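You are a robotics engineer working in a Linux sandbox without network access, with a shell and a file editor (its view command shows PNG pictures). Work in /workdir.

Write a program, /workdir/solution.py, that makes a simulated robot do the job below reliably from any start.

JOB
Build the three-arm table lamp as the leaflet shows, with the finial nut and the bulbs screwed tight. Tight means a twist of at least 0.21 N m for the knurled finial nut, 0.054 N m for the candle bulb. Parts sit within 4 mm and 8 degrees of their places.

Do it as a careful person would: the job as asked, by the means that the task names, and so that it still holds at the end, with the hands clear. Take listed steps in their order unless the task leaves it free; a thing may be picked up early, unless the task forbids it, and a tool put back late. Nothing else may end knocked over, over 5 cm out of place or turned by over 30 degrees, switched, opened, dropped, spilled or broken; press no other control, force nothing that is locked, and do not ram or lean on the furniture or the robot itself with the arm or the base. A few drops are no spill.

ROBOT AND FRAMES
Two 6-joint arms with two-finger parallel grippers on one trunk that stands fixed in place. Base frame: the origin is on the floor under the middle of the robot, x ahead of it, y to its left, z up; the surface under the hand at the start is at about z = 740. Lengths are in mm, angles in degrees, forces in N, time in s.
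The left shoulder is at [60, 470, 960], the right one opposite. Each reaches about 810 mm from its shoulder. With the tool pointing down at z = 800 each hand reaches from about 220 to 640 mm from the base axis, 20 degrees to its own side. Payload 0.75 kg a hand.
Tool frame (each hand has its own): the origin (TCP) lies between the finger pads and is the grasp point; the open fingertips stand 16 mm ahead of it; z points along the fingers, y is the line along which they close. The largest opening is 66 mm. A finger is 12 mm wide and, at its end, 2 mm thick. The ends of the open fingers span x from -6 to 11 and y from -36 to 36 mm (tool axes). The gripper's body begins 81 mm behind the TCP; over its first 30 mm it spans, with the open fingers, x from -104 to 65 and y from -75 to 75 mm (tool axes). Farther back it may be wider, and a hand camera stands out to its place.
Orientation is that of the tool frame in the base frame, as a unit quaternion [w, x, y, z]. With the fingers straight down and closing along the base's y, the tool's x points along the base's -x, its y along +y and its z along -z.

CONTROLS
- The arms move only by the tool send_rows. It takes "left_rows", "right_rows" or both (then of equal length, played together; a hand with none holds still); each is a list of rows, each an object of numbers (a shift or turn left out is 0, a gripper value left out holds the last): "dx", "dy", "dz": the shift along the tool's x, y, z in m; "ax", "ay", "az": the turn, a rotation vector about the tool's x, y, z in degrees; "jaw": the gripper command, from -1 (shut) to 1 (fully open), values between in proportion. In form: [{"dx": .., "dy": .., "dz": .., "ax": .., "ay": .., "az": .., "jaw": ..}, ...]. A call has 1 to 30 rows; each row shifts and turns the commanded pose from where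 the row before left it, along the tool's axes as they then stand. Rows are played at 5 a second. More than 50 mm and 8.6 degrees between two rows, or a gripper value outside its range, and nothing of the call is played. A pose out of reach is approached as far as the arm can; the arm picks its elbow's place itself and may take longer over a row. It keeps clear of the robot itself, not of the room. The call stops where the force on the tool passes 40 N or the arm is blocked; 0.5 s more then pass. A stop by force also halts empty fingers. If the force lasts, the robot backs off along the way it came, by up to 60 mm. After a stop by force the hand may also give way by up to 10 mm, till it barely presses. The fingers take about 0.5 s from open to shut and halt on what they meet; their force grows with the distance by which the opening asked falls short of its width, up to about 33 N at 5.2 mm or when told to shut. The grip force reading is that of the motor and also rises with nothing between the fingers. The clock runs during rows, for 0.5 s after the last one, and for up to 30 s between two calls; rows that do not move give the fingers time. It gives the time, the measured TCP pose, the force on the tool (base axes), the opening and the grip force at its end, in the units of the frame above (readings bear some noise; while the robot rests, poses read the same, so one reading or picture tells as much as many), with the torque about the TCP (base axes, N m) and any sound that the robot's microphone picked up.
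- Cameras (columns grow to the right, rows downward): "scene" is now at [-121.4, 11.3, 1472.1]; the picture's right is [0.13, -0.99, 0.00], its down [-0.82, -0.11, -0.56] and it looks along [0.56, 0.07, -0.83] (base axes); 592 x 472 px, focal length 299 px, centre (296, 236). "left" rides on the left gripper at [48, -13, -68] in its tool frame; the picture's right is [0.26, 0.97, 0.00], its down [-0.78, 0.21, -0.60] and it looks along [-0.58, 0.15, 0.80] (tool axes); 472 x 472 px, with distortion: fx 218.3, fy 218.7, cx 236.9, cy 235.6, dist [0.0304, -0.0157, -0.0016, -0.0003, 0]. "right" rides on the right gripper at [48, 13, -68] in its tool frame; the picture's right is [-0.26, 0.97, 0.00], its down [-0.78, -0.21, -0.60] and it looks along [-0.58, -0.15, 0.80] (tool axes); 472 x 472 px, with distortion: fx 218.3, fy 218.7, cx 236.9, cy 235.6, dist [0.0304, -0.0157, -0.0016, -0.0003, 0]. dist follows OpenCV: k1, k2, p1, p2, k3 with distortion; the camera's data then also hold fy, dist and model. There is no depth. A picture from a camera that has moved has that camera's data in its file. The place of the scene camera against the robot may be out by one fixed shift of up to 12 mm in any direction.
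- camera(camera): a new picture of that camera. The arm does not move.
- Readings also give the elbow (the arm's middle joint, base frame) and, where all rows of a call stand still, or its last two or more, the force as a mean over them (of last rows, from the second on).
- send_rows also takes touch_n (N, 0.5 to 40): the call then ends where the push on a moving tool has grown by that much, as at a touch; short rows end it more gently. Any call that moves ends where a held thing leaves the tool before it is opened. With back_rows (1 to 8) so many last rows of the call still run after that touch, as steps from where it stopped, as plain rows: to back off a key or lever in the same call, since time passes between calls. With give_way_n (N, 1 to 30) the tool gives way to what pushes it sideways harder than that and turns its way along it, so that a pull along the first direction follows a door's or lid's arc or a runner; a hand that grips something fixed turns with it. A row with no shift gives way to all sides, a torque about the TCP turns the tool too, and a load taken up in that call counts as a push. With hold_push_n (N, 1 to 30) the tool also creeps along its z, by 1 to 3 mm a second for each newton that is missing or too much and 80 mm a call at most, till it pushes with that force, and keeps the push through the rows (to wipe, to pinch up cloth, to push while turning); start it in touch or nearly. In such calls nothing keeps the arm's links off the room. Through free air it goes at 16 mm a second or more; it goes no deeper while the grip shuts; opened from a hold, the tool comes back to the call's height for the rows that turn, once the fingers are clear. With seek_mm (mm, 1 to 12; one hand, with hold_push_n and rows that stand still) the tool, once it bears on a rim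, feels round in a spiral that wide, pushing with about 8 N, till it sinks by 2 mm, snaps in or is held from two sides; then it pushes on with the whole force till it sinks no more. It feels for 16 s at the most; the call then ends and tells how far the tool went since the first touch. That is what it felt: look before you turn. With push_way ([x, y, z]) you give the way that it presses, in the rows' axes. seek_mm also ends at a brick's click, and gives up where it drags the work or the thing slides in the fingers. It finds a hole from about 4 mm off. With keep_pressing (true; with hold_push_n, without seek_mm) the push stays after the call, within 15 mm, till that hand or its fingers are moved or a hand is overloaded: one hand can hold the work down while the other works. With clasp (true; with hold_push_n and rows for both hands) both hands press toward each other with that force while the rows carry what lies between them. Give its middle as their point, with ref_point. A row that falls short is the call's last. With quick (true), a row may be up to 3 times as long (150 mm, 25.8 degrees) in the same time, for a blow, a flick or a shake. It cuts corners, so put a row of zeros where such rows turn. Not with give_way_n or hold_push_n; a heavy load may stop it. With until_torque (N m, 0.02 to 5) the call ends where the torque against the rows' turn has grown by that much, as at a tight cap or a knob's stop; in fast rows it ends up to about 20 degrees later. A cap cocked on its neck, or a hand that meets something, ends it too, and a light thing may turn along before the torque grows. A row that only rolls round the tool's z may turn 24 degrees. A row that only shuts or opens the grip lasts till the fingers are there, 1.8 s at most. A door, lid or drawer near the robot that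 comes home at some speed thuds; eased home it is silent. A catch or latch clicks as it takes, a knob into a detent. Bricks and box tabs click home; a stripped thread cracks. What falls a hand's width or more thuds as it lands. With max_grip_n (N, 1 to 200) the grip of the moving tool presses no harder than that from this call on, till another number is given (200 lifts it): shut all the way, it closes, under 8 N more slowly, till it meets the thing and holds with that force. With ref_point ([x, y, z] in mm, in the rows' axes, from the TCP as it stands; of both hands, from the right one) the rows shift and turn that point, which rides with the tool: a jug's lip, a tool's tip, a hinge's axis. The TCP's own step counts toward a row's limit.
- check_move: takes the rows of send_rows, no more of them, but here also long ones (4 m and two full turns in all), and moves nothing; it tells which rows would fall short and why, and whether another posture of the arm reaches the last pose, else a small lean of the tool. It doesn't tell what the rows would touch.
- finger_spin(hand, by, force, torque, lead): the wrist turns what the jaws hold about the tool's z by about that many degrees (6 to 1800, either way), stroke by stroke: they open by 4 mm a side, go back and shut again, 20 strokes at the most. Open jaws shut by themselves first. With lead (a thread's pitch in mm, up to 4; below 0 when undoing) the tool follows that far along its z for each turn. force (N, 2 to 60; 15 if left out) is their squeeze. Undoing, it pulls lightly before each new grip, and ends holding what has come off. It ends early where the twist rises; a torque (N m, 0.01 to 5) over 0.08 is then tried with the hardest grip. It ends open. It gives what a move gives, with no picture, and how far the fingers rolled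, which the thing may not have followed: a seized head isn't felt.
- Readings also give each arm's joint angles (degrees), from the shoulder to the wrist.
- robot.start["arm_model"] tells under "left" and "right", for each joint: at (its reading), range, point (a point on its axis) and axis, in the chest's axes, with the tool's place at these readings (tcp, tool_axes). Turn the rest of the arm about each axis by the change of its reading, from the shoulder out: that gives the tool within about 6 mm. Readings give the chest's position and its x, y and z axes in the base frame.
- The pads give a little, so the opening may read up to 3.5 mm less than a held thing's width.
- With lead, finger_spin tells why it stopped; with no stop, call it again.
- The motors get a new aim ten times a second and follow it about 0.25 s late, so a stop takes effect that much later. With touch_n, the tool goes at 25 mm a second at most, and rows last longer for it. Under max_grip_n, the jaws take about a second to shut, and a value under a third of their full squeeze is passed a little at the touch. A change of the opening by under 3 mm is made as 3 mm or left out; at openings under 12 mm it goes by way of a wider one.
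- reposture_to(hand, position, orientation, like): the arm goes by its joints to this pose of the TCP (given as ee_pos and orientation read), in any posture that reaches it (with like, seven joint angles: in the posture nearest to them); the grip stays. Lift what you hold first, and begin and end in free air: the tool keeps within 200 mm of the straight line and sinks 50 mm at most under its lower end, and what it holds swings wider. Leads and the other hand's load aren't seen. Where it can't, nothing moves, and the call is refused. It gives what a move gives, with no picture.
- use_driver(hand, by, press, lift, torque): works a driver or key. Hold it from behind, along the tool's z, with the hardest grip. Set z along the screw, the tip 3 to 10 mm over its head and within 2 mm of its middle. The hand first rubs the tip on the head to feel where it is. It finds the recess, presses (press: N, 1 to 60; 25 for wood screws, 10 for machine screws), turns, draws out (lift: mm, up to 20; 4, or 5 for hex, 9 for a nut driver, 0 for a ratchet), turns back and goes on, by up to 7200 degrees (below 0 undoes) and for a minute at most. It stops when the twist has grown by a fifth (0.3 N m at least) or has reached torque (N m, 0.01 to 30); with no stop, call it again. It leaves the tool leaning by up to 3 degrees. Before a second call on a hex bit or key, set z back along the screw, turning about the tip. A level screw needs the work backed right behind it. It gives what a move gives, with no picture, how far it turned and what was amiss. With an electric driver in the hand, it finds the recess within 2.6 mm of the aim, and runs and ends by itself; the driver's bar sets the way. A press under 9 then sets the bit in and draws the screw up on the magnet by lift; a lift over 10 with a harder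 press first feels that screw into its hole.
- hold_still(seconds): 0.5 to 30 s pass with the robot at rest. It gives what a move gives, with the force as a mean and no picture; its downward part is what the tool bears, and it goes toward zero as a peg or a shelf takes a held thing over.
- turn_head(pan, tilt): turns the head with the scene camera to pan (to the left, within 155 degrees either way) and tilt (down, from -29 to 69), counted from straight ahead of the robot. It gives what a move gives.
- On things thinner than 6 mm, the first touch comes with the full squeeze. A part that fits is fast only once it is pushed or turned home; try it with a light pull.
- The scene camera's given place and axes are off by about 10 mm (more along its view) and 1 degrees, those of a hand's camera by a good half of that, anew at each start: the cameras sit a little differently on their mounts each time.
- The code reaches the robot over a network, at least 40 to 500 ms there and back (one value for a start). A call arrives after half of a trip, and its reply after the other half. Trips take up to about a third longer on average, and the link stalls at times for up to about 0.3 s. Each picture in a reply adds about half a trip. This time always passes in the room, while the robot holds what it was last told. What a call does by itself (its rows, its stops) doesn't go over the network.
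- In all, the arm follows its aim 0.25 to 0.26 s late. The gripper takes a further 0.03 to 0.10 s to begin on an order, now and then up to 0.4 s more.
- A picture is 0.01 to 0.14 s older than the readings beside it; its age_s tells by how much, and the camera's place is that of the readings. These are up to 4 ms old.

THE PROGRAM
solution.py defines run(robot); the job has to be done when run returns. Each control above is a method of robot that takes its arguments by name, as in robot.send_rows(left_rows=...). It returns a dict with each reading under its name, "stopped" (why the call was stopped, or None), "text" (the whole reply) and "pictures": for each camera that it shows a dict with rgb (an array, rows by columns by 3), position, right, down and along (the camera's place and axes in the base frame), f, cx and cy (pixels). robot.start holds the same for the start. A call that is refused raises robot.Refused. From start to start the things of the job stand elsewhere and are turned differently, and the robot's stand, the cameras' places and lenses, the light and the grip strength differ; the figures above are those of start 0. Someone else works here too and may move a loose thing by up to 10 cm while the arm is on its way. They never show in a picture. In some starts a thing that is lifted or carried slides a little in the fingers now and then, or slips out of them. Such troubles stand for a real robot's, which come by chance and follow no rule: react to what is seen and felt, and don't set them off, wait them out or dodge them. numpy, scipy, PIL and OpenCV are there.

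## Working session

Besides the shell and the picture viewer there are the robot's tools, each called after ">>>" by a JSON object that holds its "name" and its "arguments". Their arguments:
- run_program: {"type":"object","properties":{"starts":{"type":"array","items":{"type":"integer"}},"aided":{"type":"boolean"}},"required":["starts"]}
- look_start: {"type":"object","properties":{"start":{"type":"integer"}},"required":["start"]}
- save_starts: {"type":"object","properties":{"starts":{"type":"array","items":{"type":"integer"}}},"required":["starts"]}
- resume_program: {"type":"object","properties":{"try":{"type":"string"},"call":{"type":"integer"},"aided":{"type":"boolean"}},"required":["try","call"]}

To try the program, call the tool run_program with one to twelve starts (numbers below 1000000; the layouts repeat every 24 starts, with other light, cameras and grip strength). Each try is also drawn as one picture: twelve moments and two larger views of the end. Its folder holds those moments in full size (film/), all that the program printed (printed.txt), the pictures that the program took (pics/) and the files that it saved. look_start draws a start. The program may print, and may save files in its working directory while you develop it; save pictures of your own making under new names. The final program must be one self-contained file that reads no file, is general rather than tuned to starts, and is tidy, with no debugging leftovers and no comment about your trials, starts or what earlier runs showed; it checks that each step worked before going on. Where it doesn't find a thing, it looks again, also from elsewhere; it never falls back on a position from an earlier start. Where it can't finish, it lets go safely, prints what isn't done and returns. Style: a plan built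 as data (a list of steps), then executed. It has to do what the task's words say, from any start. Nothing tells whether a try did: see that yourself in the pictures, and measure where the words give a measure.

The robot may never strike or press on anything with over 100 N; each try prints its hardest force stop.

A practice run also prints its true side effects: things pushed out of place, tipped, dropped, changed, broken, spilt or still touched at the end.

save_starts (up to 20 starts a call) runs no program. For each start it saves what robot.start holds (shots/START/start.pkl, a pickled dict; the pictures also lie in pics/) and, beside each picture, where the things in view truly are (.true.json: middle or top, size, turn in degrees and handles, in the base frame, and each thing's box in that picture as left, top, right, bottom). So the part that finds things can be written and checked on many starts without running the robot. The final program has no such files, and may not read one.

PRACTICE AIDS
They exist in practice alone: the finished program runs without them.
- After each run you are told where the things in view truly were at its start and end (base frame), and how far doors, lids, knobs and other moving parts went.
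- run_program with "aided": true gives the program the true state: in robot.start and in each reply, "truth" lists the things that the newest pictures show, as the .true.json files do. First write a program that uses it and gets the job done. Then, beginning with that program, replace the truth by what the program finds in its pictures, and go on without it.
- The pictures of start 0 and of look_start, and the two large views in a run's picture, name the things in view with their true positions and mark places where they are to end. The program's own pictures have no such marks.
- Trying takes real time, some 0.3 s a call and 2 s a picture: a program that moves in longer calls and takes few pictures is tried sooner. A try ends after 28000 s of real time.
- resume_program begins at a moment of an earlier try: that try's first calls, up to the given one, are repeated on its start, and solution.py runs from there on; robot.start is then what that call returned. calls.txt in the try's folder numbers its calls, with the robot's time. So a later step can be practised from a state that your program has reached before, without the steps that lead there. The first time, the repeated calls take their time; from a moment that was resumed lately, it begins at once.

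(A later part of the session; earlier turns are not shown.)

```bash
cd /workdir/dev; cat src/40* src/42*; cat wrap.py
```

```text
# ------------------------------------------------------------------ measuring parts in pictures

@dataclass
class Lines:
    """Points on the lines of some parts that should show in one view."""
    view: View
    points: np.ndarray
    normals: np.ndarray     # across the lines, in the picture
    stuff: np.ndarray       # before and beyond each line


def hidden(eye, points, shape, pose):
    """Which of the points a shape hides from the eye."""
    ways, to_middle = points - eye, carried(pose, shape.middle) - eye
    behind = length(np.cross(unit(ways), to_middle)) < shape.reach
    if behind.any():
        back = inverse(pose)
        behind[behind] = shape.meets(carried(back, eye), carried(back, points[behind]))[1] < length(ways[behind]) - 1
    return behind


def sight(view, placed, others, spacing=2.5):
    """The lines that a view should show of the placed shapes, which the others may hide."""
    found = []
    for shape, pose in placed:
        eye = carried(inverse(pose), view.eye)
        points, across, stuff = shape.edges(eye, spacing * max(length(eye - shape.middle) / view.focal[0], 1))
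        found.append((carried(pose, points), across @ pose[:3, :3].T, stuff, np.full(len(points), len(found))))
    points, across, stuff, owner = map(np.concatenate, zip(*found))
    pixels = view.pixels(points)
    along = unit(view.pixels(points + 0.5 * np.cross(across, unit(points - view.eye))) - pixels)
    normals = along[:, ::-1] * [1, -1]
    normals *= np.sign(np.sum(normals * (view.pixels(points + 0.5 * across) - pixels), 1))[:, None]
    shown = view.shows(pixels, length(points - view.eye))
    for k, (shape, pose) in enumerate([*placed, *others]):
        at_risk = shown & (owner != k)
        shown[at_risk] = ~hidden(view.eye, points[at_risk], shape, pose)
    return Lines(view, points[shown], normals[shown], stuff[shown])


def find_edges(lines, pixels, reach):
    """Searches across each line: the offsets of the edges met, in pixels, and how well each fits the line."""
    offsets = np.arange(-reach - 2.0, reach + 2.1, 0.5)
    across = pixels[:, None] + offsets[:, None] * lines.normals[:, None]
    along = lines.normals[:, None, ::-1] * [1, -1]
    strips = [lines.view.colours(across + side * along) for side in (-1, 0, 1)]
    middle = sum(strips) / 3
    rise = length(middle[:, 5:-3] - middle[:, 3:-5])
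    sideways = length(strips[2] - strips[0])[:, 4:-4] / 2
    before, at, after = rise[:, :-2], rise[:, 1:-1], rise[:, 2:]
    peak = (at > before) & (at >= after)
    places = offsets[5:-5] + 0.25 * np.where(peak, (after - before) / np.maximum(2 * at - before - after, 1e-6), 0)
    worth = peak * ramp(at, 2, 9) * ramp(sideways[:, 1:-1] / (at + 1e-6), 0.9, 0.45) * (0.75 + 0.25 * ramp(at, 9, 40))
    fits = stuff_map(middle)
    for side, (own, far) in enumerate([(slice(2, -8), slice(8, -2)), (slice(8, -2), slice(2, -8))]):
        stuff, border = lines.stuff[:, side], lines.stuff[:, :1] != lines.stuff[:, 1:]
        match = fits[stuff, np.arange(len(pixels))]
        worth *= np.where(stuff[:, None] == NOTHING, 1, np.where(
            border, (0.3 + 0.7 * match[:, own]) * (1 - 0.5 * match[:, far]), 0.7 + 0.3 * match[:, own]))
    return places, worth


@dataclass
class Fit:
    step: np.ndarray        # from where the parts were thought to be to where they are seen, along the given axes
    motion: np.ndarray      # the same in the room
    support: float = 0.0    # the share of their lines that were met by fitting edges
    latest: float = 0.0     # the same in the last picture alone
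    lines: int = 0          # how many points of their lines should show


SWELL, SHAKE = 0.45, 0.3     # how far outlines may seem swollen, in pixels, and earlier pictures be out of place, in mm


def fit(parts, views, axes, spread, others=(), reaches=(5, 2.5, 1.2), leap=np.zeros(6)):
    """Moves parts as one till their lines lie on edges in the pictures, the last picture above all.

    They may be off by `spread` along and about the `axes`, after a first leap.
    `reaches` tells how far, in pixels, each round searches.
    """
    spread = np.r_[np.maximum(spread, 1e-3), SWELL, [SHAKE] * (3 * len(views) - 3), [1e-3] * 3]
    prior = np.r_[leap, np.zeros(len(spread) - 6)]
    unknown, back, nudges = prior.copy(), inverse(axes), 0.05 * np.vstack([np.zeros(6), np.eye(6)])
    others, sighted = [(part.shape, part.pose) for part in others], None
    for reach in reaches:
        motion = axes @ from_step(unknown[:6]) @ back
        if sighted is None or length(to_step(back @ inverse(sighted) @ motion @ axes)) > 2.5:
            sighted, placed = motion, [(part.shape, motion @ part.pose) for part in parts]
            seen = [(7 + 3 * k, sight(view, placed, others)) for k, view in enumerate(views)]
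        found = []
        for k, lines in seen:
            if len(lines.points) > 3:
                nudged = axes @ shift(unknown[k:k + 3]) @ from_step(unknown[:6] + nudges) @ back
                pixels = lines.view.pixels(carried(nudged @ inverse(sighted), lines.points))
                slopes = np.zeros((len(lines.points), len(spread)))
                slopes[:, :6] = np.sum((pixels[1:] - pixels[0]) * lines.normals, -1).T / 0.05
                slopes[:, 6], slopes[:, k:k + 3] = (lines.stuff == NOTHING) @ [-1, 1], slopes[:, :3]
                edges = find_edges(lines, pixels[0] + unknown[6] * slopes[:, 6:7] * lines.normals, reach + 1.5)
                found.append((slopes, *edges, np.where(np.diff(lines.stuff), 1, 0.4)))
        if not found:
            return Fit(np.zeros(6), np.eye(4))
        slopes, places, worth, weights = map(np.vstack, zip(*found))
        change = np.zeros(len(spread))
        for width in np.geomspace(reach, max(0.45, reach / 3.5), 6):
            miss = places - (slopes @ change)[:, None]
            pull = worth * np.exp(-0.5 * (miss / width) ** 2)
            pull /= (pull.sum(1, keepdims=True) + 0.25) * (2.4 * width) ** 2
            information = slopes.T @ (slopes * pull.sum(1, keepdims=True)) + np.diag(spread ** -2.0)
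            change += np.linalg.solve(information, slopes.T @ (pull * miss).sum(1) - (unknown + change - prior) / spread ** 2)
        unknown += change
    met = (worth * np.exp(-0.5 * ((places - (slopes @ change)[:, None]) / 0.8) ** 2)).max(1)
    support = np.average(met, weights=weights[:, 0]) * ramp(len(met), 10, 40)
    last = len(found[-1][0])
    latest = np.average(met[-last:], weights=weights[-last:, 0]) if last > 25 else support
    return Fit(unknown[:6], axes @ from_step(unknown[:6]) @ back, support, latest, len(met))


class Tracing:
    """The edges that one picture showed of a held part.  It stands in for the part when later pictures are fitted."""

    def __init__(self, part, view, others):
        self.part, self.shape, self.middle, self.reach = part, self, part.shape.middle, part.shape.reach
        lines = sight(view, [(part.shape, part.pose)], [(other.shape, other.pose) for other in others], 1.2)
        pixels = view.pixels(lines.points)
        places, worth = find_edges(lines, pixels, 2.5)
        worth = worth * np.exp(-0.5 * (places / 1.2) ** 2)
        pixels = pixels + np.take_along_axis(places, worth.argmax(1)[:, None], 1) * lines.normals
        rays, back, plain = view.rays(pixels), inverse(part.pose), worth.max(1) > 0.3
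        points = carried(back, view.eye + rays * length(lines.points - view.eye)[:, None])
        across = unit(view.rays(pixels + lines.normals) - rays) @ back[:3, :3].T
        self.lines = points[plain], across[plain], np.full((plain.sum(), 2), NOTHING)
        self.support = 1.0
        self.support = max(self.kept(view), 0.05)

    @property
    def pose(self):
        return self.part.pose

    def edges(self, eye, spacing):
        return self.lines

    def kept(self, view):
        """The share of the edges that a picture shows in the same place."""
        return fit([self], [view], self.pose, np.full(6, 0.1), reaches=[1.2]).support / self.support


def leaps_along(*spans):
    """Leaps on a grid; each span is one of the six ways to move, and the amounts to try."""
    ways, amounts = zip(*spans)
    return np.array(list(itertools.product(*amounts))) @ np.eye(6)[list(ways)]


def best_fit(parts, views, axes, spread, others, leaps, enough):
    """Fits the parts where they should be, and also after each of the leaps if that isn't borne out well enough."""
    best = fit(parts, views, axes, spread, others, (7, 4, 2, 1.2))
    if best.support < enough and best.lines > 25:
        tried = [fit(parts, views[-1:], axes, 1.5 * np.array(spread), others, (9, 4, 2), leap) for leap in leaps]
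        other = fit(parts, views, axes, spread, others, (4, 2, 1.2), max(tried, key=lambda found: found.support).step)
        if other.support > best.support + 0.05:
            return other
    return best


# ------------------------------------------------------------------ finding things

def looks(views, points):
    """How much each place of a table of points looks like each stuff, over the pictures that show it."""
    total, weights = np.zeros((STUFFS,) + points.shape[:-1], np.float32), np.full(points.shape[:-1], 0.05, np.float32)
    for view in views:
        pixels = view.pixels(points)
        weight = view.shows(pixels) * np.minimum(300 / length(points - view.eye), 2).astype(np.float32) ** 3
        rows = np.flatnonzero(weight.any(1))
        if len(rows):
            total[:, rows] += weight[rows] * stuff_map(view.colours(pixels[rows]))
            weights += weight
    return total / weights


def grid_over(low, high, step, height=0.0):
    x, y = np.meshgrid(*[np.arange(low[k], high[k], step) for k in (X, Y)], indexing="ij")
    return np.stack([x, y, np.full(x.shape, height)], -1)


class Mat:
    """The felt board that lies on the table."""

    BORDER = 8.0

    def __init__(self, views):
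        grid = grid_over(*WORK_SPACE, 4, MAT_TOP)
        patches, _ = ndimage.label(ndimage.binary_opening(looks(views, grid)[FELT] > 0.45))
        felt = grid[patches == np.bincount(patches[patches > 0]).argmax()]
        middle, size, turn = cv2.minAreaRect(felt[:, :2].astype(np.float32))
        self.frame, self.half = inverse(shift(*middle, 0) @ spin(Z, turn)), np.array(size) / 2 + 2 + self.BORDER

    def depth(self, points):
        """How far inside its edge the points lie."""
        return (self.half - np.abs(points @ self.frame[:2, :3].T + self.frame[:2, 3])).min(-1)

    def floor(self, points):
        return np.where(self.depth(points) > 0, MAT_TOP, TABLE_TOP)

    def afloat(self, part):
        """How far a loose part is above what it should rest on."""
        if part.kind == "arm" and not part.fallen:
            return part.pose[Z, 3] - RACK_TOP
        return (part.skin[:, Z] - self.floor(part.skin)).min()


class Volume:
    """The colours of the space over a patch of the table."""

    STEP, LAYERS = 5.0, 20

    def __init__(self, views, mat, low, high):
        self.views, self.mat, self.ground = views, mat, grid_over(low, high, self.STEP)
        self.ground[..., Z] = ndimage.uniform_filter(mat.floor(self.ground), 7)
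        self.heights = (np.arange(self.LAYERS) + 0.5) * self.STEP
        self.looks = np.stack([looks(views, self.ground + UP * height) for height in self.heights], 1)

    def likeness(self, shape, pose):
        """How well the shape, at this pose over each place of the ground, agrees with the colours."""
        size = int(shape.reach / self.STEP) + 4
        kernels = np.zeros((STUFFS, self.LAYERS, 2 * size + 1, 2 * size + 1), np.float32)
        for body in shape.bodies:
            cells = np.round(carried(pose, body.skin(2.5)) / self.STEP + [size, size, -0.5]).astype(int)
            cells = cells[(cells[:, Z] >= 0) & (cells[:, Z] < self.LAYERS)]
            np.add.at(kernels[body.stuff], (cells[:, Z], cells[:, X], cells[:, Y]), float(body.stuff != NOTHING))
        kernels /= kernels.sum()
        shadow = ndimage.binary_dilation(ndimage.binary_fill_holes(kernels.any((0, 1))))
        round_it = kernels.any((0, 2, 3))[:, None, None] & ndimage.binary_dilation(shadow, iterations=2) & ~shadow
        kernels[shape.stuff] -= 0.9 * round_it / round_it.sum()
        return sum(cv2.filter2D(self.looks[stuff, layer], -1, kernels[stuff, layer])
                   for stuff, layer in np.argwhere(kernels.any((2, 3))))

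    def guesses(self, kind, tilt, free):
        """For each likely place of a part that rests at this tilt, the poses worth trying."""
        poses, fallen = spin(Z, np.arange(0, 360, 15)) @ resting(kind, tilt), kind == "arm" and tilt != 0
        if kind == "arm" and not fallen:
            poses[:, Z, 3] = RACK_TOP - MAT_TOP
        upright = tilt % 180 == 0 and kind != "arm"
        likeness = np.array([self.likeness(SHAPES[kind], pose) for pose in (poses[:1] if upright else poses)])
        best = likeness.max(0)
        peaks = np.argwhere((best == ndimage.maximum_filter(best, 7)) & (best > 0.1) & free)
        others = [0, 2, 4, 6] if kind == "hub" else [0] if upright or kind == "arm" and not fallen else range(0, 24, 3)
        for i, j in sorted(peaks, key=lambda peak: -best[tuple(peak)])[:12 if upright else COUNTS[kind] + 3]:
            yield [Part(kind, shift(self.ground[i, j]) @ poses[(likeness[:, i, j].argmax() + k) % 24], fallen=fallen) for k in others]

    def find(self, kinds, known, taken, rounds):
        """Looks for parts of the listed kinds, away from the known parts and from points that are taken."""
        found = []
        for round_ in rounds:
            missing = Counter(kinds) - Counter(part.kind for part in found)
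            there, tried = known + found, []
            solid = cKDTree(np.vstack([taken] + [part.skin[::3] for part in there]))
            free = np.isinf(solid.query(self.ground + 12 * UP, distance_upper_bound=5)[0])
            for kind, tilt in [(kind, tilt) for kind in missing for tilt in round_.get(kind, ())]:
                for poses in self.guesses(kind, tilt, free):
                    poses = [guess for guess in poses if not any(guess.overlaps(other) for other in there)]
                    if poses:
                        part = max(poses, key=lambda guess: self.settle(guess, there, 4, (9, 5, 2.5)))
                        tried.append((self.settle(part, there, 7, (4, 2, 1.2)) - 0.02 * (tilt != 0), part))
            for support, part in sorted(tried, key=lambda pair: -pair[0]):
                part.support = support
                if support > 0.3 and missing[part.kind] and not any(part.overlaps(other) for other in found):
                    missing[part.kind] -= 1
                    found.append(part)
        return found

    def cloths(self, parts):
        """Points on the low heaps of cloth beside the mat."""
        heaps = ndimage.binary_opening((self.looks[CLOTH, 2] > 0.7) & (self.mat.depth(self.ground) < 0), iterations=2)
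        points = (self.ground + UP * np.minimum(ndimage.distance_transform_edt(heaps) * 4, 45)[..., None])[heaps]
        return points[cKDTree(np.vstack([part.skin for part in parts])).query(points)[0] > 15]

    def settle(self, part, others, count, reaches):
        """Fits a part whose place is roughly known; returns how well the pictures bear it out."""
        found = fit([part], nearest_views(self.views, part.middle, count), shift(part.middle), loose_spread(part), others, reaches)
        part.move(found.motion)
        return found.support * ramp(abs(self.mat.afloat(part)), 14, 4)


FINDING = [dict(foot=[0], arm=[0], bead=[0]),
           dict(stem=[0], hub=[0], cover=[0], nut=[0], pan=[0], sleeve=[0], bulb=[72, 100], shade=[0, 88]), RESTS]


def leaflet_points(views, spots):
    """The upright leaflet as a sheet of points, from the spots printed on it."""
    spots = spots[(spots[:, Z] > MAT_TOP + 15) & (spots[:, X] > 400) & (spots[:, X] < 1000) & (np.abs(spots[:, Y]) < 450)]
    trios = spots[np.random.default_rng(0).integers(len(spots), size=(300, 3))]
    normals = unit(np.cross(trios[:, 1] - trios[:, 0], trios[:, 2] - trios[:, 0]) + 1e-6)
    agree = np.abs(np.einsum("nkd,nd->nk", spots - trios[:, :1], normals)) < 3
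    printed = spots[agree[(agree.sum(1) * (np.abs(normals[:, Z]) < 0.6)).argmax()]]
    middle = printed.mean(0)
    normal = np.linalg.svd(printed - middle, full_matrices=False)[2][2]
    across = unit(np.cross(UP, normal))
    axes = np.array([across, np.cross(normal, across)])
    sheet = grid_over([-450, -400], [450, ((printed - middle) @ axes[1]).max() + 45], 5)[..., :2] @ axes + middle
    sheet = sheet[:, sheet[:, :, Z].mean(0) > MAT_TOP]
    strips, _ = ndimage.label(np.median(looks(views, sheet[:, 2:12])[WHITE], 1) > 0.8)
    paper = np.flatnonzero(np.isin(strips, np.flatnonzero(np.bincount(strips)[1:] > 8) + 1))
    return sheet[paper.min():paper.max() + 1].reshape(-1, 3)


def nearest_views(views, point, count):
    shown = [view for view in views if view.shows(view.pixels(point), length(point - view.eye))]
    return sorted(shown, key=lambda view: length(view.eye - point))[:count]


def loose_spread(part):
    """How far a loose part may be from a rough guess."""
    standing = abs(part.pose[Z, Z]) > 0.9
    tilt = dict(arm=1, shade=7).get(part.kind, 0) if standing else 7
    return np.array([5, 5, 2.5, tilt, tilt, 12])


# ================================================================== development wrapper
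import pickle, time, traceback, os
from PIL import Image
np.set_printoptions(suppress=True, linewidth=200, precision=1, floatmode="fixed")
TRUE_NAMES={'lamp foot':'foot','brass stem':'stem','china bead':'bead','lamp hub':'hub','hub cover':'cover','lamp arm':'arm','drip pan':'pan','candle sleeve':'sleeve','tulip shade':'shade'}
class Dev: job=None; n=0; last=None; truth=[]; out=None; crops=[]; records=[]; depth=0; number=0
def say(*a): print(f"{Dev.n:4d} {Dev.last['clock']:6.0f}",*a,file=Dev.out,flush=True)
def things_of(t):
    if isinstance(t,dict): return t['things'] if 'things' in t else [x for v in t.values() for x in things_of(v)]
    return [x for v in t for x in ([v] if 'name' in v else things_of(v))]
class Spy:
    def __init__(s,robot): s.r=robot; s.start=robot.start; s.Refused=robot.Refused; Dev.last=robot.start if 'clock' in robot.start else dict(clock=0)
    def __getattr__(s,name):
        def call(**kw):
            r=getattr(s.r,name)(**kw); Dev.n+=1
            if 'left_ee_pos' in r: Dev.last=r
            if r.get('truth') and name=='camera': Dev.truth=things_of(r['truth'])
            if r.get('stopped'): say('STOPPED',r['stopped'])
            for k in r:
                if 'sound' in k or 'out of reach' in k: say('NOTE',k,r[k])
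            return r
        return call
def crop(v,parts,text,size=200,others=()):
    px=v.pixels(np.vstack([p.skin for p in parts])); px=px[(px>-500).all(1)]; px=np.clip(px,-20,492) if len(px) else np.zeros((1,2)); c=(px.min(0)+px.max(0))/2; r=max((px.max(0)-px.min(0)).max()/2*1.2,25); s=size/(2*r); o=c-r
    im=cv2.warpAffine(np.clip((v.rgb/255)**.75*255,0,255).astype(np.uint8),np.array([[s,0,(.5-o[0])*s-.5],[0,s,(.5-o[1])*s-.5]]),(size,size),flags=cv2.INTER_LINEAR)
    L=sight(v,[(p.shape,p.pose) for p in parts],[(p.shape,p.pose) for p in others])
    for p in v.pixels(L.points):
        q=np.round((p-o+.5)*s-.5).astype(int)
        if (q>=0).all() and (q<size).all(): im[q[1],q[0]]=(255,0,0)
    cv2.putText(im,text,(2,12),0,.4,(0,0,0),3); cv2.putText(im,text,(2,12),0,.4,(255,255,255),1); return im
def flush_crops(name):
    if Dev.crops:
        ims=Dev.crops+[0*Dev.crops[0]]*(-len(Dev.crops)%8); Image.fromarray(np.vstack([np.hstack(ims[i:i+8]) for i in range(0,len(ims),8)])).save(f'crops_{name}.jpg',quality=88)
    pickle.dump(Dev.records,open(f'fits_{name}.pkl','wb')); Dev.crops=[]; Dev.records=[]
def true_of(part):
    T=[t for t in Dev.truth if TRUE_NAMES.get(t['name'])==part.kind]
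    if not T: return ''
    c=lambda t:np.array(t['centre'],float); t=min(T,key=lambda t:length(c(t)-part.middle)); F=[t for t in Dev.truth if t['name']=='lamp foot']
    d=part.middle-c(t)
    return f"true {c(t)} tilt {t['tilt']}"+(f" relerr {d-(Dev.job.foot.middle-c(F[0]))}" if F and part.kind!='foot' else f" err {d}")
def logged(name):
    inner=globals()[name]
    def outer(parts,views,axes,spread,others=(),*a,**k):
        Dev.depth+=1; t=time.process_time()
        try: f=inner(parts,views,axes,spread,others,*a,**k)
        finally: Dev.depth-=1
        import sys; who=sys._getframe(1).f_code.co_name
        if Dev.depth==0 and who not in('settle','kept','<listcomp>') and views and not(who=='find_lamp' and len(views)==1):
            parts=[getattr(p,'part',p) for p in parts]
            moved=[Part(p.kind,f.motion@p.pose) for p in parts]
            say('  ',who,parts[0].kind,f.step,f'sup {f.support:.2f}/{f.latest:.2f} n{f.lines}',true_of(moved[0]),f'{time.process_time()-t:.1f}s')
            Dev.records.append(dict(who=who,parts=[(p.kind,p.pose) for p in parts],others=[(p.kind,p.pose) for p in others],axes=axes,spread=spread,step=f.step,support=f.support,truth=Dev.truth,
                views=[(v.number,v.arm.side,v.joints,v.opening,v.focal,v.centre,v.distortion) for v in views]))
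            Dev.crops.append(crop(views[-1],moved,f'{views[-1].number} {who[:9]} {parts[0].kind} {f.support:.2f}',others=others))
        return f
    globals()[name]=outer
logged('fit'); logged('best_fit'); Tracing.kind='tracing'
def patch(cls,name,before=None,after=None):
    inner=getattr(cls,name)
    def outer(*a,**k):
        if before: before(*a,**k)
        r=inner(*a,**k)
        if after: after(r,*a,**k)
        return r
    setattr(cls,name,outer)
def keep(v,h):
    v.number=Dev.n; os.makedirs('views',exist_ok=True); pickle.dump((cv2.imencode('.png',v.rgb,[cv2.IMWRITE_PNG_COMPRESSION,1])[1],(v.number,v.arm.side,v.joints,v.opening,v.focal,v.centre,v.distortion),Dev.truth),open(f'views/{Dev.n}.pkl','wb'))
patch(Hand,'look',after=keep)
def feel(h): return f"F {np.array(Dev.last[h.side+'_wrist_force'])} w {h.opening}"
patch(Hand,'glide',after=lambda r,h,T,speed=.4,free=True:say('   glide',h.side,h.pose[:3,3],'miss',h.pose[:3,3]-T[:3,3],f'{length(to_step(inverse(T)@h.pose)[3:]):.1f}',feel(h)))
patch(Hand,'swing',after=lambda r,h,c,o=None:say('   swing',h.side,len(c),h.pose[:3,3],h.joints.round().astype(int),'miss',h.pose[:3,3]-h.arm.tool(c[-1])[:3,3]))
patch(Hand,'twirl',after=lambda r,h,c,d,*a,**k:say('   twirl',h.side,round(d),f'q6 {h.joints[5]:.0f} z {h.pose[2,3]:.1f} twist {-h.twist:.2f}',feel(h)))
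def _tr(r,h,poses,speed=.4,free=True):
    import sys
    if sys._getframe(2).f_code.co_name=='stroke': say('   twirl',h.side,-1,f'q6 {h.joints[5]:.0f} z {h.pose[2,3]:.1f} twist {-h.twist:.2f}',feel(h),'miss',h.pose[:3,3]-poses[-1][:3,3])
patch(Hand,'trace',after=_tr)
patch(Tracing,'kept',after=lambda r,s,v:say('   kept',s.part.kind,f'{r:.2f}',len(s.lines[0])))
patch(Planner,'stroke',after=lambda r,s,p:say(' stroke',p.kind,r[0].side,f'lean {angle_between(r[1][:3,2],-UP):.0f} arc',r[2],'span',s.spans(p.middle)))
patch(Hand,'shut',after=lambda r,h,f:say('   shut',h.side,feel(h),Dev.last[h.side+'_gripper_force']))
patch(Planner,'next_leg',after=lambda r,s,part,goal:say(' plan',part.kind,'held' if part.host in s.hands else 'loose',part.middle,'->',r[1].pose[:3,3],r[0].hand.side,f'lean {angle_between((r[1].pose@r[0].grasp)[:3,2],-UP):.0f} camera {"up" if (r[1].pose@r[0].grasp)[2,0]>0 else "down"} cost {r[0].cost:.0f}',np.array(r[0].openings,float)))
patch(Worker,'peck',after=lambda r,s,h,g,aim:say('  PECK',h.load.kind,np.array(aim)[:2],g.offset(h.load)-UP*g.entry,r))
patch(Worker,'search',before=lambda s,p:say(' SEARCH',p.kind,p.middle),after=lambda r,s,p:say(' FOUND',p.kind,p.middle,p.pose[:3,2],true_of(p)))
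Dev.troubles=0
def _t(s,*a): say('TROUBLE',*a)
patch(Trouble,'__init__',before=_t)
def _g(job):
    Dev.troubles+=1
    if Dev.troubles>=MAX_TROUBLES: raise Done
patch(Worker,'shun_attempt',after=lambda r,job:_g(job))
MAX_TROUBLES=10
Dev.moves=[]
def _b(h,path,speed=1.0,free=True,opening=None): h._was=dict(side=h.side,m0=h.motors.copy(),aim0=h.aim.copy(),way0=h.way.copy(),lag0=h.lag.copy(),trim=h.trim.copy(),target=np.array(path)[-1],speed=speed,free=free,load=h.load and h.load.kind)
def _a(r,h,*a,**k): Dev.moves.append(dict(h.__dict__.pop('_was'),m1=h.motors.copy(),aim1=h.aim.copy(),way1=h.way.copy(),n=Dev.n,F=Dev.last[h.side+'_wrist_force']))
patch(Hand,'follow',before=_b,after=_a)
def dump(job):
    P=job.room.parts; host=lambda p:None if p.host is None else p.host.side if p.host in job.hands else P.index(p.host)
    return dict(parts=[(p.kind,p.seat,host(p),p.support,p.lost,p.tight,p.fallen,p.twist) for p in P],fixed=job.room.fixed,mat=job.room.mat.__dict__,site=job.site,shunned=job.planner.shunned,n=Dev.n,
        hands=[({k:v for k,v in h.__dict__.items() if k not in('robot','arm','load','view','tracing','goal')},h.arm.__dict__) for h in job.hands])
def restore(job,S):
    P=[Part(k,seat,None,sup,lost,tight=tight,**dict(zip(('fallen','twist'),rest))) for k,seat,_,sup,lost,tight,*rest in S['parts']]
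    for p,e in zip(P,S['parts']):
        p.host=None if e[2] is None else job.hands[e[2]=='right'] if isinstance(e[2],str) else P[e[2]]
        if isinstance(e[2],str): p.host.load=p
    mat=Mat.__new__(Mat); mat.__dict__.update(S['mat']); job.room=Room(mat,P,S['fixed']); job.planner=Planner(job.room,job.hands); job.foot=job.planner.foot; job.site=S['site']; job.planner.shunned=S['shunned']; Dev.n=S['n']
    for h,(d,a) in zip(job.hands,S['hands']): h.__dict__.update(d); h.trim=d.get('trim',d.get('gear_play')); h.arm.__dict__.update(a)
    for h in job.hands:
        if len(h.lag)==12: st=length((h.arm.links(h.joints)[2][:3,3]-h.arm.shoulder)[:2]); h.lag=np.r_[h.lag,1]; h.lag[1]-=.0033*(310-st); D=np.eye(13)*.06; D[:12,:12]=h.doubt; h.doubt=D
real_carry_out,real_run=carry_out,run
class Done(BaseException): pass
def carry_out(job,step):
    Dev.job=job; k=Dev.number; Dev.number+=1
    if RESUME and k==0:
        restore(job,pickle.load(open(RESUME[0],'rb')))
    if RESUME and k<RESUME[1]: return True
    if k>=STOP: raise Done
    if job.room: pickle.dump(dump(job),open(f'state_{k}.pkl','wb'))
    say('STEP',k,*step,f'cpu {time.process_time():.0f}')
    try: return real_carry_out(job,step)
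    finally:
        flush_crops(k)
        if k==0 and job.room: say('found',' '.join(f'{p.kind}:{p.support:.2f}' for p in job.room.parts))
def run(robot):
    global RESUME,STOP
    Dev.out=open('log.txt','w'); RESUME=RESUMES.get(os.getcwd().split('_')[-1]) if robot.start.get('clock',9)>1 else None
    if RESUME: STOP=RESUME[2]
    if 'left_ee_pos' not in robot.start:
        S=pickle.load(open(RESUME[0],'rb')); robot.start.update({f'{s}_{k}':v for s in('left','right') for k,v in dict(orientation=[0,0,1,0],ee_pos=[300,0,1000],gripper_width=66,torque=[0,0,0],wrist_force=[0,0,0]).items()})
    try: real_run(Spy(robot))
    except Done: pickle.dump(dump(Dev.job),open(f'state_{STOP if Dev.troubles<MAX_TROUBLES else 98}.pkl','wb')); say('STEP',STOP,'(stop)')
    except Exception: say(traceback.format_exc()); print(traceback.format_exc()[-500:])
    pickle.dump(Dev.moves,open('moves.pkl','wb')); say('END',f'cpu {time.process_time():.0f}')
```

```bash
cd /workdir/dev; cat src/25* | sed -n 150,273p; cat lg.sh tr.sh tw.sh; cat lib.py
```

```text
    def wraps(self, points):
        """Whether the points lie in the shape or in one of its hollows."""
        return np.any([body.wraps(points) for body in self.bodies if body.stuff], 0)

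    def meets(self, eye, targets):
        """What the lines from the eye through the targets meet first, and at what distance."""
        ways = unit(targets - eye)
        with np.errstate(all="ignore"):
            walls = (self.box[:, None] - eye) / ways
        first, last = np.maximum(walls.min(0).max(1), 0), walls.max(0).min(1)
        stuff, distance = np.zeros(len(ways), np.uint8), np.full(len(ways), np.inf)
        crossing = np.flatnonzero(first < last)
        if len(crossing):
            steps = np.linspace(first[crossing], last[crossing], min(90, int((last - first).max() / 0.9) + 2), axis=1)
            met = self.stuff_at(eye + ways[crossing, None] * steps[..., None])
            hit = (np.arange(len(crossing)), (met > 0).argmax(1))
            stuff[crossing], distance[crossing] = met[hit], np.where(met[hit] > 0, steps[hit], np.inf)
        return stuff, distance

    def edges(self, eye, spacing):
        """The lines that show from this eye: points, the way across each line, and the stuff on either side."""
        points, ways = map(np.vstack, zip(*[line for body in self.bodies for line in body.edges(eye, spacing)]))
        sight = unit(points - eye)
        across = np.cross(sight, ways)
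        plain = length(across) > 0.2
        points, across = points[plain], unit(across[plain])
        stuff, distance = self.meets(eye, np.vstack([points - 0.7 * across, points + 0.7 * across]))
        stuff, behind = stuff.reshape(2, -1).T, distance.reshape(2, -1).T - length(points - eye)[:, None]
        shown = (behind.max(1) > -1.5) & (behind.min(1) < 4) & ((behind.min(1) > -4) | (behind.max(1) > 4))
        return points[shown], across[shown], stuff[shown]


def bored(bore, *outline):
    """An outline closed through a bore of this radius."""
    return [(bore, outline[0][1]), *outline, (bore, outline[-1][1])]


SHAPES = {
    "foot": Shape(Lathe(WHITE, bored(0, (66, 0), (66.1, 16.7), (62, 19), (36, 20))),
                  Lathe(BRASS, bored(0, (36, 20), (34, 24.8), (20.9, 30), (18, 36))),
                  Lathe(STEEL, bored(0, (3.8, 36), (3.8, 159.4), (1.5, 160)))),
    "stem": Shape(Lathe(BRASS, bored(4.2, (16, 0), (17.3, 2.7), (13.9, 6.4), (18.3, 9), (20.2, 13.4), (20.7, 18.8),
                                     (18.3, 24.9), (12.3, 31.1), (14, 33.9), (13.1, 36)))),
    "bead": Shape(Lathe(BLUE, bored(4.2, (10, 0), (13, 1), (16.8, 4.6), (19.3, 9.6), (20.3, 15), (19.3, 20.4),
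                                    (16.8, 25.4), (13, 29), (10, 30))),
                  *[Lathe(BLACK, bored(0, (4.2, z), (4.2, z + 1.5))) for z in (0, 28.5)]),
    "hub": Shape(Lathe(BRASS, bored(4.1, (20.5, 0), (27.7, 5.3), (27.8, 25.2), (25.7, 26))),
                 *[Block(NOTHING, (13.9, -4.1, 4), (22.1, 4.1, 26), turn) for turn in (0, 120, 240)]),
    "arm": Shape(Block(BRASS, (-3.85, -3.85, -19.3), (3.85, 3.85, 0)), Block(BRASS, (-5, -5.5, 0), (11.4, 5.5, 7)),
                 Block(BRASS, (-2.5, -2.5, -20.8), (2.5, 2.5, -19.3)),
                 Tube(BRASS, 3.3, [(11.4, 3.4), (21.2, 3.2), (29.5, -4.5), (35.6, -17.2), (45, -27.2), (61.3, -29.3),
                                   (75, -22.8), (81.4, -10), (82, -2.8)]),
                 Lathe(BRASS, bored(0, (4, -2.9), (15.7, 7.2), (15.7, 10)), (SOCKET, 0, 0)),
                 Lathe(BLACK, [(0, 10), (10.2, 10), (10.1, 44.2), (7.1, 44.2), (7.1, 31), (0, 31)], (SOCKET, 0, 0))),
    "cover": Shape(Lathe(BRASS, bored(4.2, (23.5, 0), (23.5, 7.8), (18.4, 12.2), (10, 13.6), (5, 14)))),
    "nut": Shape(Lathe(BRASS, bored(0, (14.1, 0), (14.1, 11.5), (6.8, 14.5), (9.4, 20.3), (1.5, 32.5)))),
    "pan": Shape(Lathe(BRASS, [(11, 0), (25.6, 0), (29.1, 1.5), (29.1, 11.4), (25.8, 11.4), (25.8, 3.3), (11, 3.3)])),
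    "sleeve": Shape(Lathe(WHITE, bored(11, (14.5, 0), (14.5, 28)))),
    "bulb": Shape(Lathe(STEEL, bored(0, (3, 0), (5.8, 3.2), (6, 14.4))),
                  Lathe(WHITE, bored(0, (9.2, 14.4), (15.8, 28.3), (16.9, 36.3), (16, 45.5), (11.7, 57.4), (5.9, 66.8),
                                     (1.8, 70.4)))),
    "shade": Shape(Lathe(PINK, [(20.8, 0), (23.2, 0), (25.1, 11.9), (27.3, 25), (26.8, 57), (28.7, 67.7), (26.5, 67.7),
                                (24.5, 57), (25, 25)])),
    "rack": Shape(Block(WOOD, (-11, -11, 0), (11, 11, 45)), Block(WOOD, (53, -9, 0), (69, 9, 14)),
                  Lathe(WOOD, bored(6.2, (16, 0), (16, 16)), (170.3, 10.2, 0))),
}

# How many of each there are, and the tilts at which they can come to rest.
COUNTS = dict(foot=1, stem=1, bead=1, hub=1, arm=3, cover=1, nut=1, pan=3, sleeve=3, bulb=3, shade=3)
RESTS = dict(foot=[0], stem=[0, 70, 115, 180], bead=[0, 90], hub=[0, 90, 180], arm=[0, 72, -72, 99, -99], cover=[0, 180],
             nut=[0, 115], pan=[0, 180], sleeve=[0, 90], bulb=[0, 72, 100], shade=[0, 88, 180])
RACK_TOP = 796.0


def resting(kind, tilt):
    """The pose of a part that rests at this tilt, with its middle over the origin.  An arm falls sideways."""
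    shape = SHAPES[kind]
    pose = (spin(Y, -4.5) @ spin(X, tilt) if kind == "arm" and tilt else spin(Y, tilt)) @ shift(-shape.middle)
    return shift(0, 0, -carried(pose, shape.skin)[:, Z].min()) @ pose


@dataclass(eq=False)
class Part:
    kind: str
    seat: np.ndarray        # its pose on its host
    host: object = None     # the part it is mounted on, the hand that holds it, or None if it lies loose
    support: float = 0.0    # how well the pictures bore it out when it was found
    lost: bool = False
    fallen: bool = False    # an arm that has to be taken from its side
    twist: float = 0.0      # the most it has been tightened with, in N m
    tight: bool = False

    @property
    def shape(self):
        return SHAPES[self.kind]

    @property
    def pose(self):
        return self.seat if self.host is None else self.host.pose @ self.seat

    @property
    def middle(self):
        return carried(self.pose, self.shape.middle)

    @property
    def skin(self):
        return carried(self.pose, self.shape.skin)

    @property
    def seat_skin(self):
        return carried(self.seat, self.shape.skin[::7])

    def put(self, pose, host):
        self.seat, self.host = pose if host is None else inverse(host.pose) @ pose, host

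    def move(self, motion):
        self.put(motion @ self.pose, self.host)

    def overlaps(self, other):
        """Whether the two could not both be there."""
        if length(self.middle - other.middle) > self.shape.reach + other.shape.reach:
            return False
        return any(np.mean(b.shape.wraps(carried(inverse(b.pose), a.skin[::5]))) > 0.15
                   for a, b in ((self, other), (other, self)))
#!/bin/bash
# lg.sh RUN from to
awk -v a=$2 -v b=$3 '$1>=a && $1<=b' /workdir/runs/$1/log.txt | sed -E 's/ +/ /g; s/^ //; s/\[ /[/g; s/ [0-9.]+s$//; s/locate_lamp foot/lamp/; s/ true/ T/; s/glide (l|r)[a-z]+/g\1/; s/\.0([] ])/\1/g' | cut -d' ' -f1,3- | cut -c1-170
#!/bin/bash
# tr.sh RUN [lines before] [which]
grep -n TROUBLE /workdir/runs/$1/log.txt | cut -d: -f1 | awk -v w=${3:-0} 'w==0||NR==w' | while read l; do echo "-- $1"; sed -n "$((l-${2:-5})),$((l+${4:-0}))p" /workdir/runs/$1/log.txt | sed -E 's/ +/ /g; s/^ //; s/\[ /[/g; s/ [0-9.]+s$//; s/locate_lamp foot/lamp/; s/ true/ T/; s/glide (l|r)[a-z]+/g\1/; s/\.0([] ])/\1/g' | cut -d' ' -f1,3- | cut -c1-140; done
#!/bin/bash
# twists of each tightening
for r in "$@"; do echo "== $r"; sed -E 's/ +/ /g; s/^ //' /workdir/runs/$r/log.txt | awk '
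$3=="STEP"{t=($5=="tighten"); if(t) printf "\n%s %s:",$4,$6}
t&&$3=="stroke"{printf " [%s lean %s arc %s]",$5,$7,$9}
t&&$3=="shut"{printf " |"}
t&&$3=="twirl"&&$5<0{v=$11*100; if (v>=9||0) printf " %d:%d",-$5,v; else printf "."}
t&&$3=="TROUBLE"{printf " TROUBLE\n   "}
END{print ""}'; done
"""dev loader: executes the source modules into this namespace"""
import glob, os, json, pickle, sys, time
for _f in sorted(glob.glob('/workdir/dev/src/*.py')):
    exec(compile(open(_f).read(), _f, 'exec'), globals())
np.set_printoptions(suppress=True, linewidth=200, precision=2)
from PIL import Image
def cam_of(P):
    T=shift(P['position']); u,_,v=np.linalg.svd(np.array([P['right'],P['down'],P['along']]).T); T[:3,:3]=u@v; return T
def load_views(run,upto=999):
    arms=[Arm('left'),Arm('right')]; V=[]; L=pickle.load(open(f'/workdir/runs/{run}/log.pkl','rb'))
    for i,e in enumerate(L[:upto]):
        if e['name']=='camera' and e['kw']['camera']!='scene':
            h=e['kw']['camera']; a=arms[h=='right']; P=e['r']['pictures'][h]
            v=View(a,P,a.backward(cam_of(P)@inverse(a.given_mount)),e['last'][h+'_gripper_width']); v.index=i; V.append(v)
    return arms,V
def montage(ims,out,cols=4,scale=1.0):
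    ims=[cv2.resize(np.ascontiguousarray(i),None,fx=scale,fy=scale,interpolation=cv2.INTER_AREA if scale<1 else cv2.INTER_CUBIC) for i in ims]
    h=max(i.shape[0] for i in ims); w=max(i.shape[1] for i in ims); W=np.zeros((h*-(-len(ims)//cols),w*cols,3),np.uint8)
    for j,i in enumerate(ims): W[j//cols*h:j//cols*h+i.shape[0],j%cols*w:j%cols*w+i.shape[1]]=i if i.ndim==3 else i[...,None]
    Image.fromarray(W).save(out if out[0]=='/' else '/workdir/dev/'+out)
S7=[0,3,5,6,9,10,13,14,19,20,21,23]
def calibrated(n):
    run=f'007_start{n}'; arms,V=load_views(run,38); E,P=pickle.load(open(f'/workdir/dev/cal_{run}.pkl','rb'))
    for a,e in zip(arms,E): a.errors=e
    for v in V: v.place()
    for a in arms: balance_colours(a,V)
    return arms,V,P
def truth_of(n): return json.load(open(glob.glob(f'/workdir/shots/{n%24}/pics/*scene*.true.json')[0]))['things']
NAMES={'lamp foot':'foot','brass stem':'stem','china bead':'bead','lamp hub':'hub','hub cover':'cover','lamp arm':'arm','drip pan':'pan','candle sleeve':'sleeve','tulip shade':'shade'}
def ortho(v,T,ur,vr,s=3,gamma=1):
    u,w=np.meshgrid(np.arange(ur[0],ur[1],1/s),np.arange(vr[1],vr[0],-1/s))
    px=v.pixels(carried(T,np.stack([u,w,0*u],-1).reshape(-1,3))).reshape(u.shape+(2,)).astype(np.float32)
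    return cv2.remap(np.clip((v.rgb/255.)**gamma*255,0,255).astype(np.uint8),px,None,cv2.INTER_CUBIC)
def draw(v,parts,im,s=1,o=(0,0),col=(255,0,0),others=()):
    L=sight(v,[(p.shape,p.pose) for p in parts],[(p.shape,p.pose) for p in others])
    for p,n in zip(v.pixels(L.points),L.normals):
        q=(p-o+.5)*s-.5; t=n[::-1]*[1,-1]*1.2
        cv2.line(im,tuple(((q-t)*16).astype(int).tolist()),tuple(((q+t)*16).astype(int).tolist()),col,1,cv2.LINE_AA,4)
    return im
def crop(v,parts,size=300,pad=1.25,others=(),gamma=.75,text=''):
    px=v.pixels(np.vstack([p.skin for p in parts])); px=px[(px>-500).all(1)]; px=np.clip(px,-20,492) if len(px) else np.zeros((1,2)); c=(px.min(0)+px.max(0))/2; r=max((px.max(0)-px.min(0)).max()/2*pad,12); s=size/(2*r); o=c-r
    im=cv2.warpAffine(np.clip((v.rgb/255)**gamma*255,0,255).astype(np.uint8),np.array([[s,0,(.5-o[0])*s-.5],[0,s,(.5-o[1])*s-.5]]),(size,size),flags=cv2.INTER_CUBIC)
    im=draw(v,parts,im,s,o,others=others); cv2.putText(im,text,(2,12),0,.42,(0,0,0),3); cv2.putText(im,text,(2,12),0,.42,(255,255,255),1); return im
def tilt_of(T): return float(angle_between(T[:3,2],UP))
def room_of(n):
    m,leaf,cl,arms=pickle.load(open(f'/workdir/dev/room_{n}.pkl','rb')); mat=Mat.__new__(Mat); mat.__dict__.update(m)
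    parts=[Part(k,p) for k,p in pickle.load(open(f'/workdir/dev/found_{n}.pkl','rb'))]
    racks=[carried(shift(*p.pose[:2,3],MAT_TOP)@spin(Z,bearing(p.pose[:3,0])),SHAPES['rack'].skin) for p in parts if p.kind=='arm']
    return Room(mat,parts,np.vstack([leaf,cl,*racks])),arms
COL=dict(foot=(200,200,200),stem=(255,160,0),bead=(0,0,255),hub=(255,255,0),arm=(200,170,0),cover=(255,100,0),nut=(255,0,0),pan=(160,120,0),sleeve=(255,255,255),bulb=(0,255,255),shade=(255,120,200))
def topview(room,s=.45,text='',extra=()):
    im=np.zeros((int(680*s),int(1250*s),3),np.uint8); px=lambda p:(np.clip(((830-p[...,0])*s).astype(int),0,im.shape[0]-1),np.clip(((650-p[...,1])*s).astype(int),0,im.shape[1]-1))
    g=grid_over(*WORK_SPACE,1.5).reshape(-1,3); im[px(g[room.mat.depth(g)>0])]=(20,60,30); im[px(room.fixed)]=(110,110,110)
    for sh in ([60,470],[60,-470]):
        for r in (500,560):
            a=np.linspace(0,6.3,500); im[px(np.c_[sh[0]+r*np.cos(a),sh[1]+r*np.sin(a)])]=(90,90,200)
    for p in sorted(room.parts,key=lambda p:p.middle[2]): im[px(p.skin)]=COL[p.kind]
    for e in extra: im[px(e)]=(0,255,0)
    cv2.putText(im,text,(2,14),0,.5,(255,255,255),1); return im
def run_arms(run,k=None):
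    f=sorted(glob.glob(f'/workdir/runs/{run}/state_*.pkl'))[0] if k is None else f'/workdir/runs/{run}/state_{k}.pkl'
    S=pickle.load(open(f,'rb')); arms={}
    for d,a in S['hands']:
        arms[a['side']]=Arm(a['side']); arms[a['side']].__dict__.update(a)
    return arms
_views={}
def view_of(run,arms,rec):
    n,side,joints,opening,focal,centre,dist=rec
    if (run,n) not in _views:
        f=glob.glob(f'/workdir/runs/{run}/views/{n}.pkl') or glob.glob(f'/workdir/runs/{run}/pics/{n:03d}_{side}.*[gG]'); assert f,(run,n)
        v=View(arms[side],dict(rgb=cv2.imdecode(pickle.load(open(f[0],'rb'))[0],1) if f[0].endswith('pkl') else np.array(Image.open(f[0]).convert('RGB')),f=focal[0],fy=focal[1],cx=centre[0]+.5,cy=centre[1]+.5,dist=dist),joints,opening); v.number=n; _views[run,n]=v
    return _views[run,n]
def records(run,k):
    arms=run_arms(run); R=pickle.load(open(f'/workdir/runs/{run}/fits_{k}.pkl','rb'))
    for r in R:
        try: r['V']=[view_of(run,arms,v) for v in r['views']]
        except AssertionError: r['V']=None
        m=r['axes']@from_step(r['step'])@inverse(r['axes']); r['n']=r['views'][-1][0]
        r['before']=[Part(k,p) for k,p in r['parts']]; r['after']=[Part(k,m@p) for k,p in r['parts']]; r['O']=[Part(k,p) for k,p in r['others']]
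    return R
def job_of(run,k):
    S=pickle.load(open(f'/workdir/runs/{run}/state_{k}.pkl','rb')); src=open('/workdir/dev/wrap.py').read(); G=dict(globals(),Dev=type('Dev',(),{}))
    exec(src[src.index('def restore'):src.index('real_carry_out,')],G)
    class R: start={f'{s}_{k}':v for s in('left','right') for k,v in dict(orientation=[0,0,1,0],ee_pos=[300,0,1000],gripper_width=66,torque=[0,0,0],wrist_force=[0,0,0]).items()}
    job=Job(R); G['restore'](job,S); return job
```

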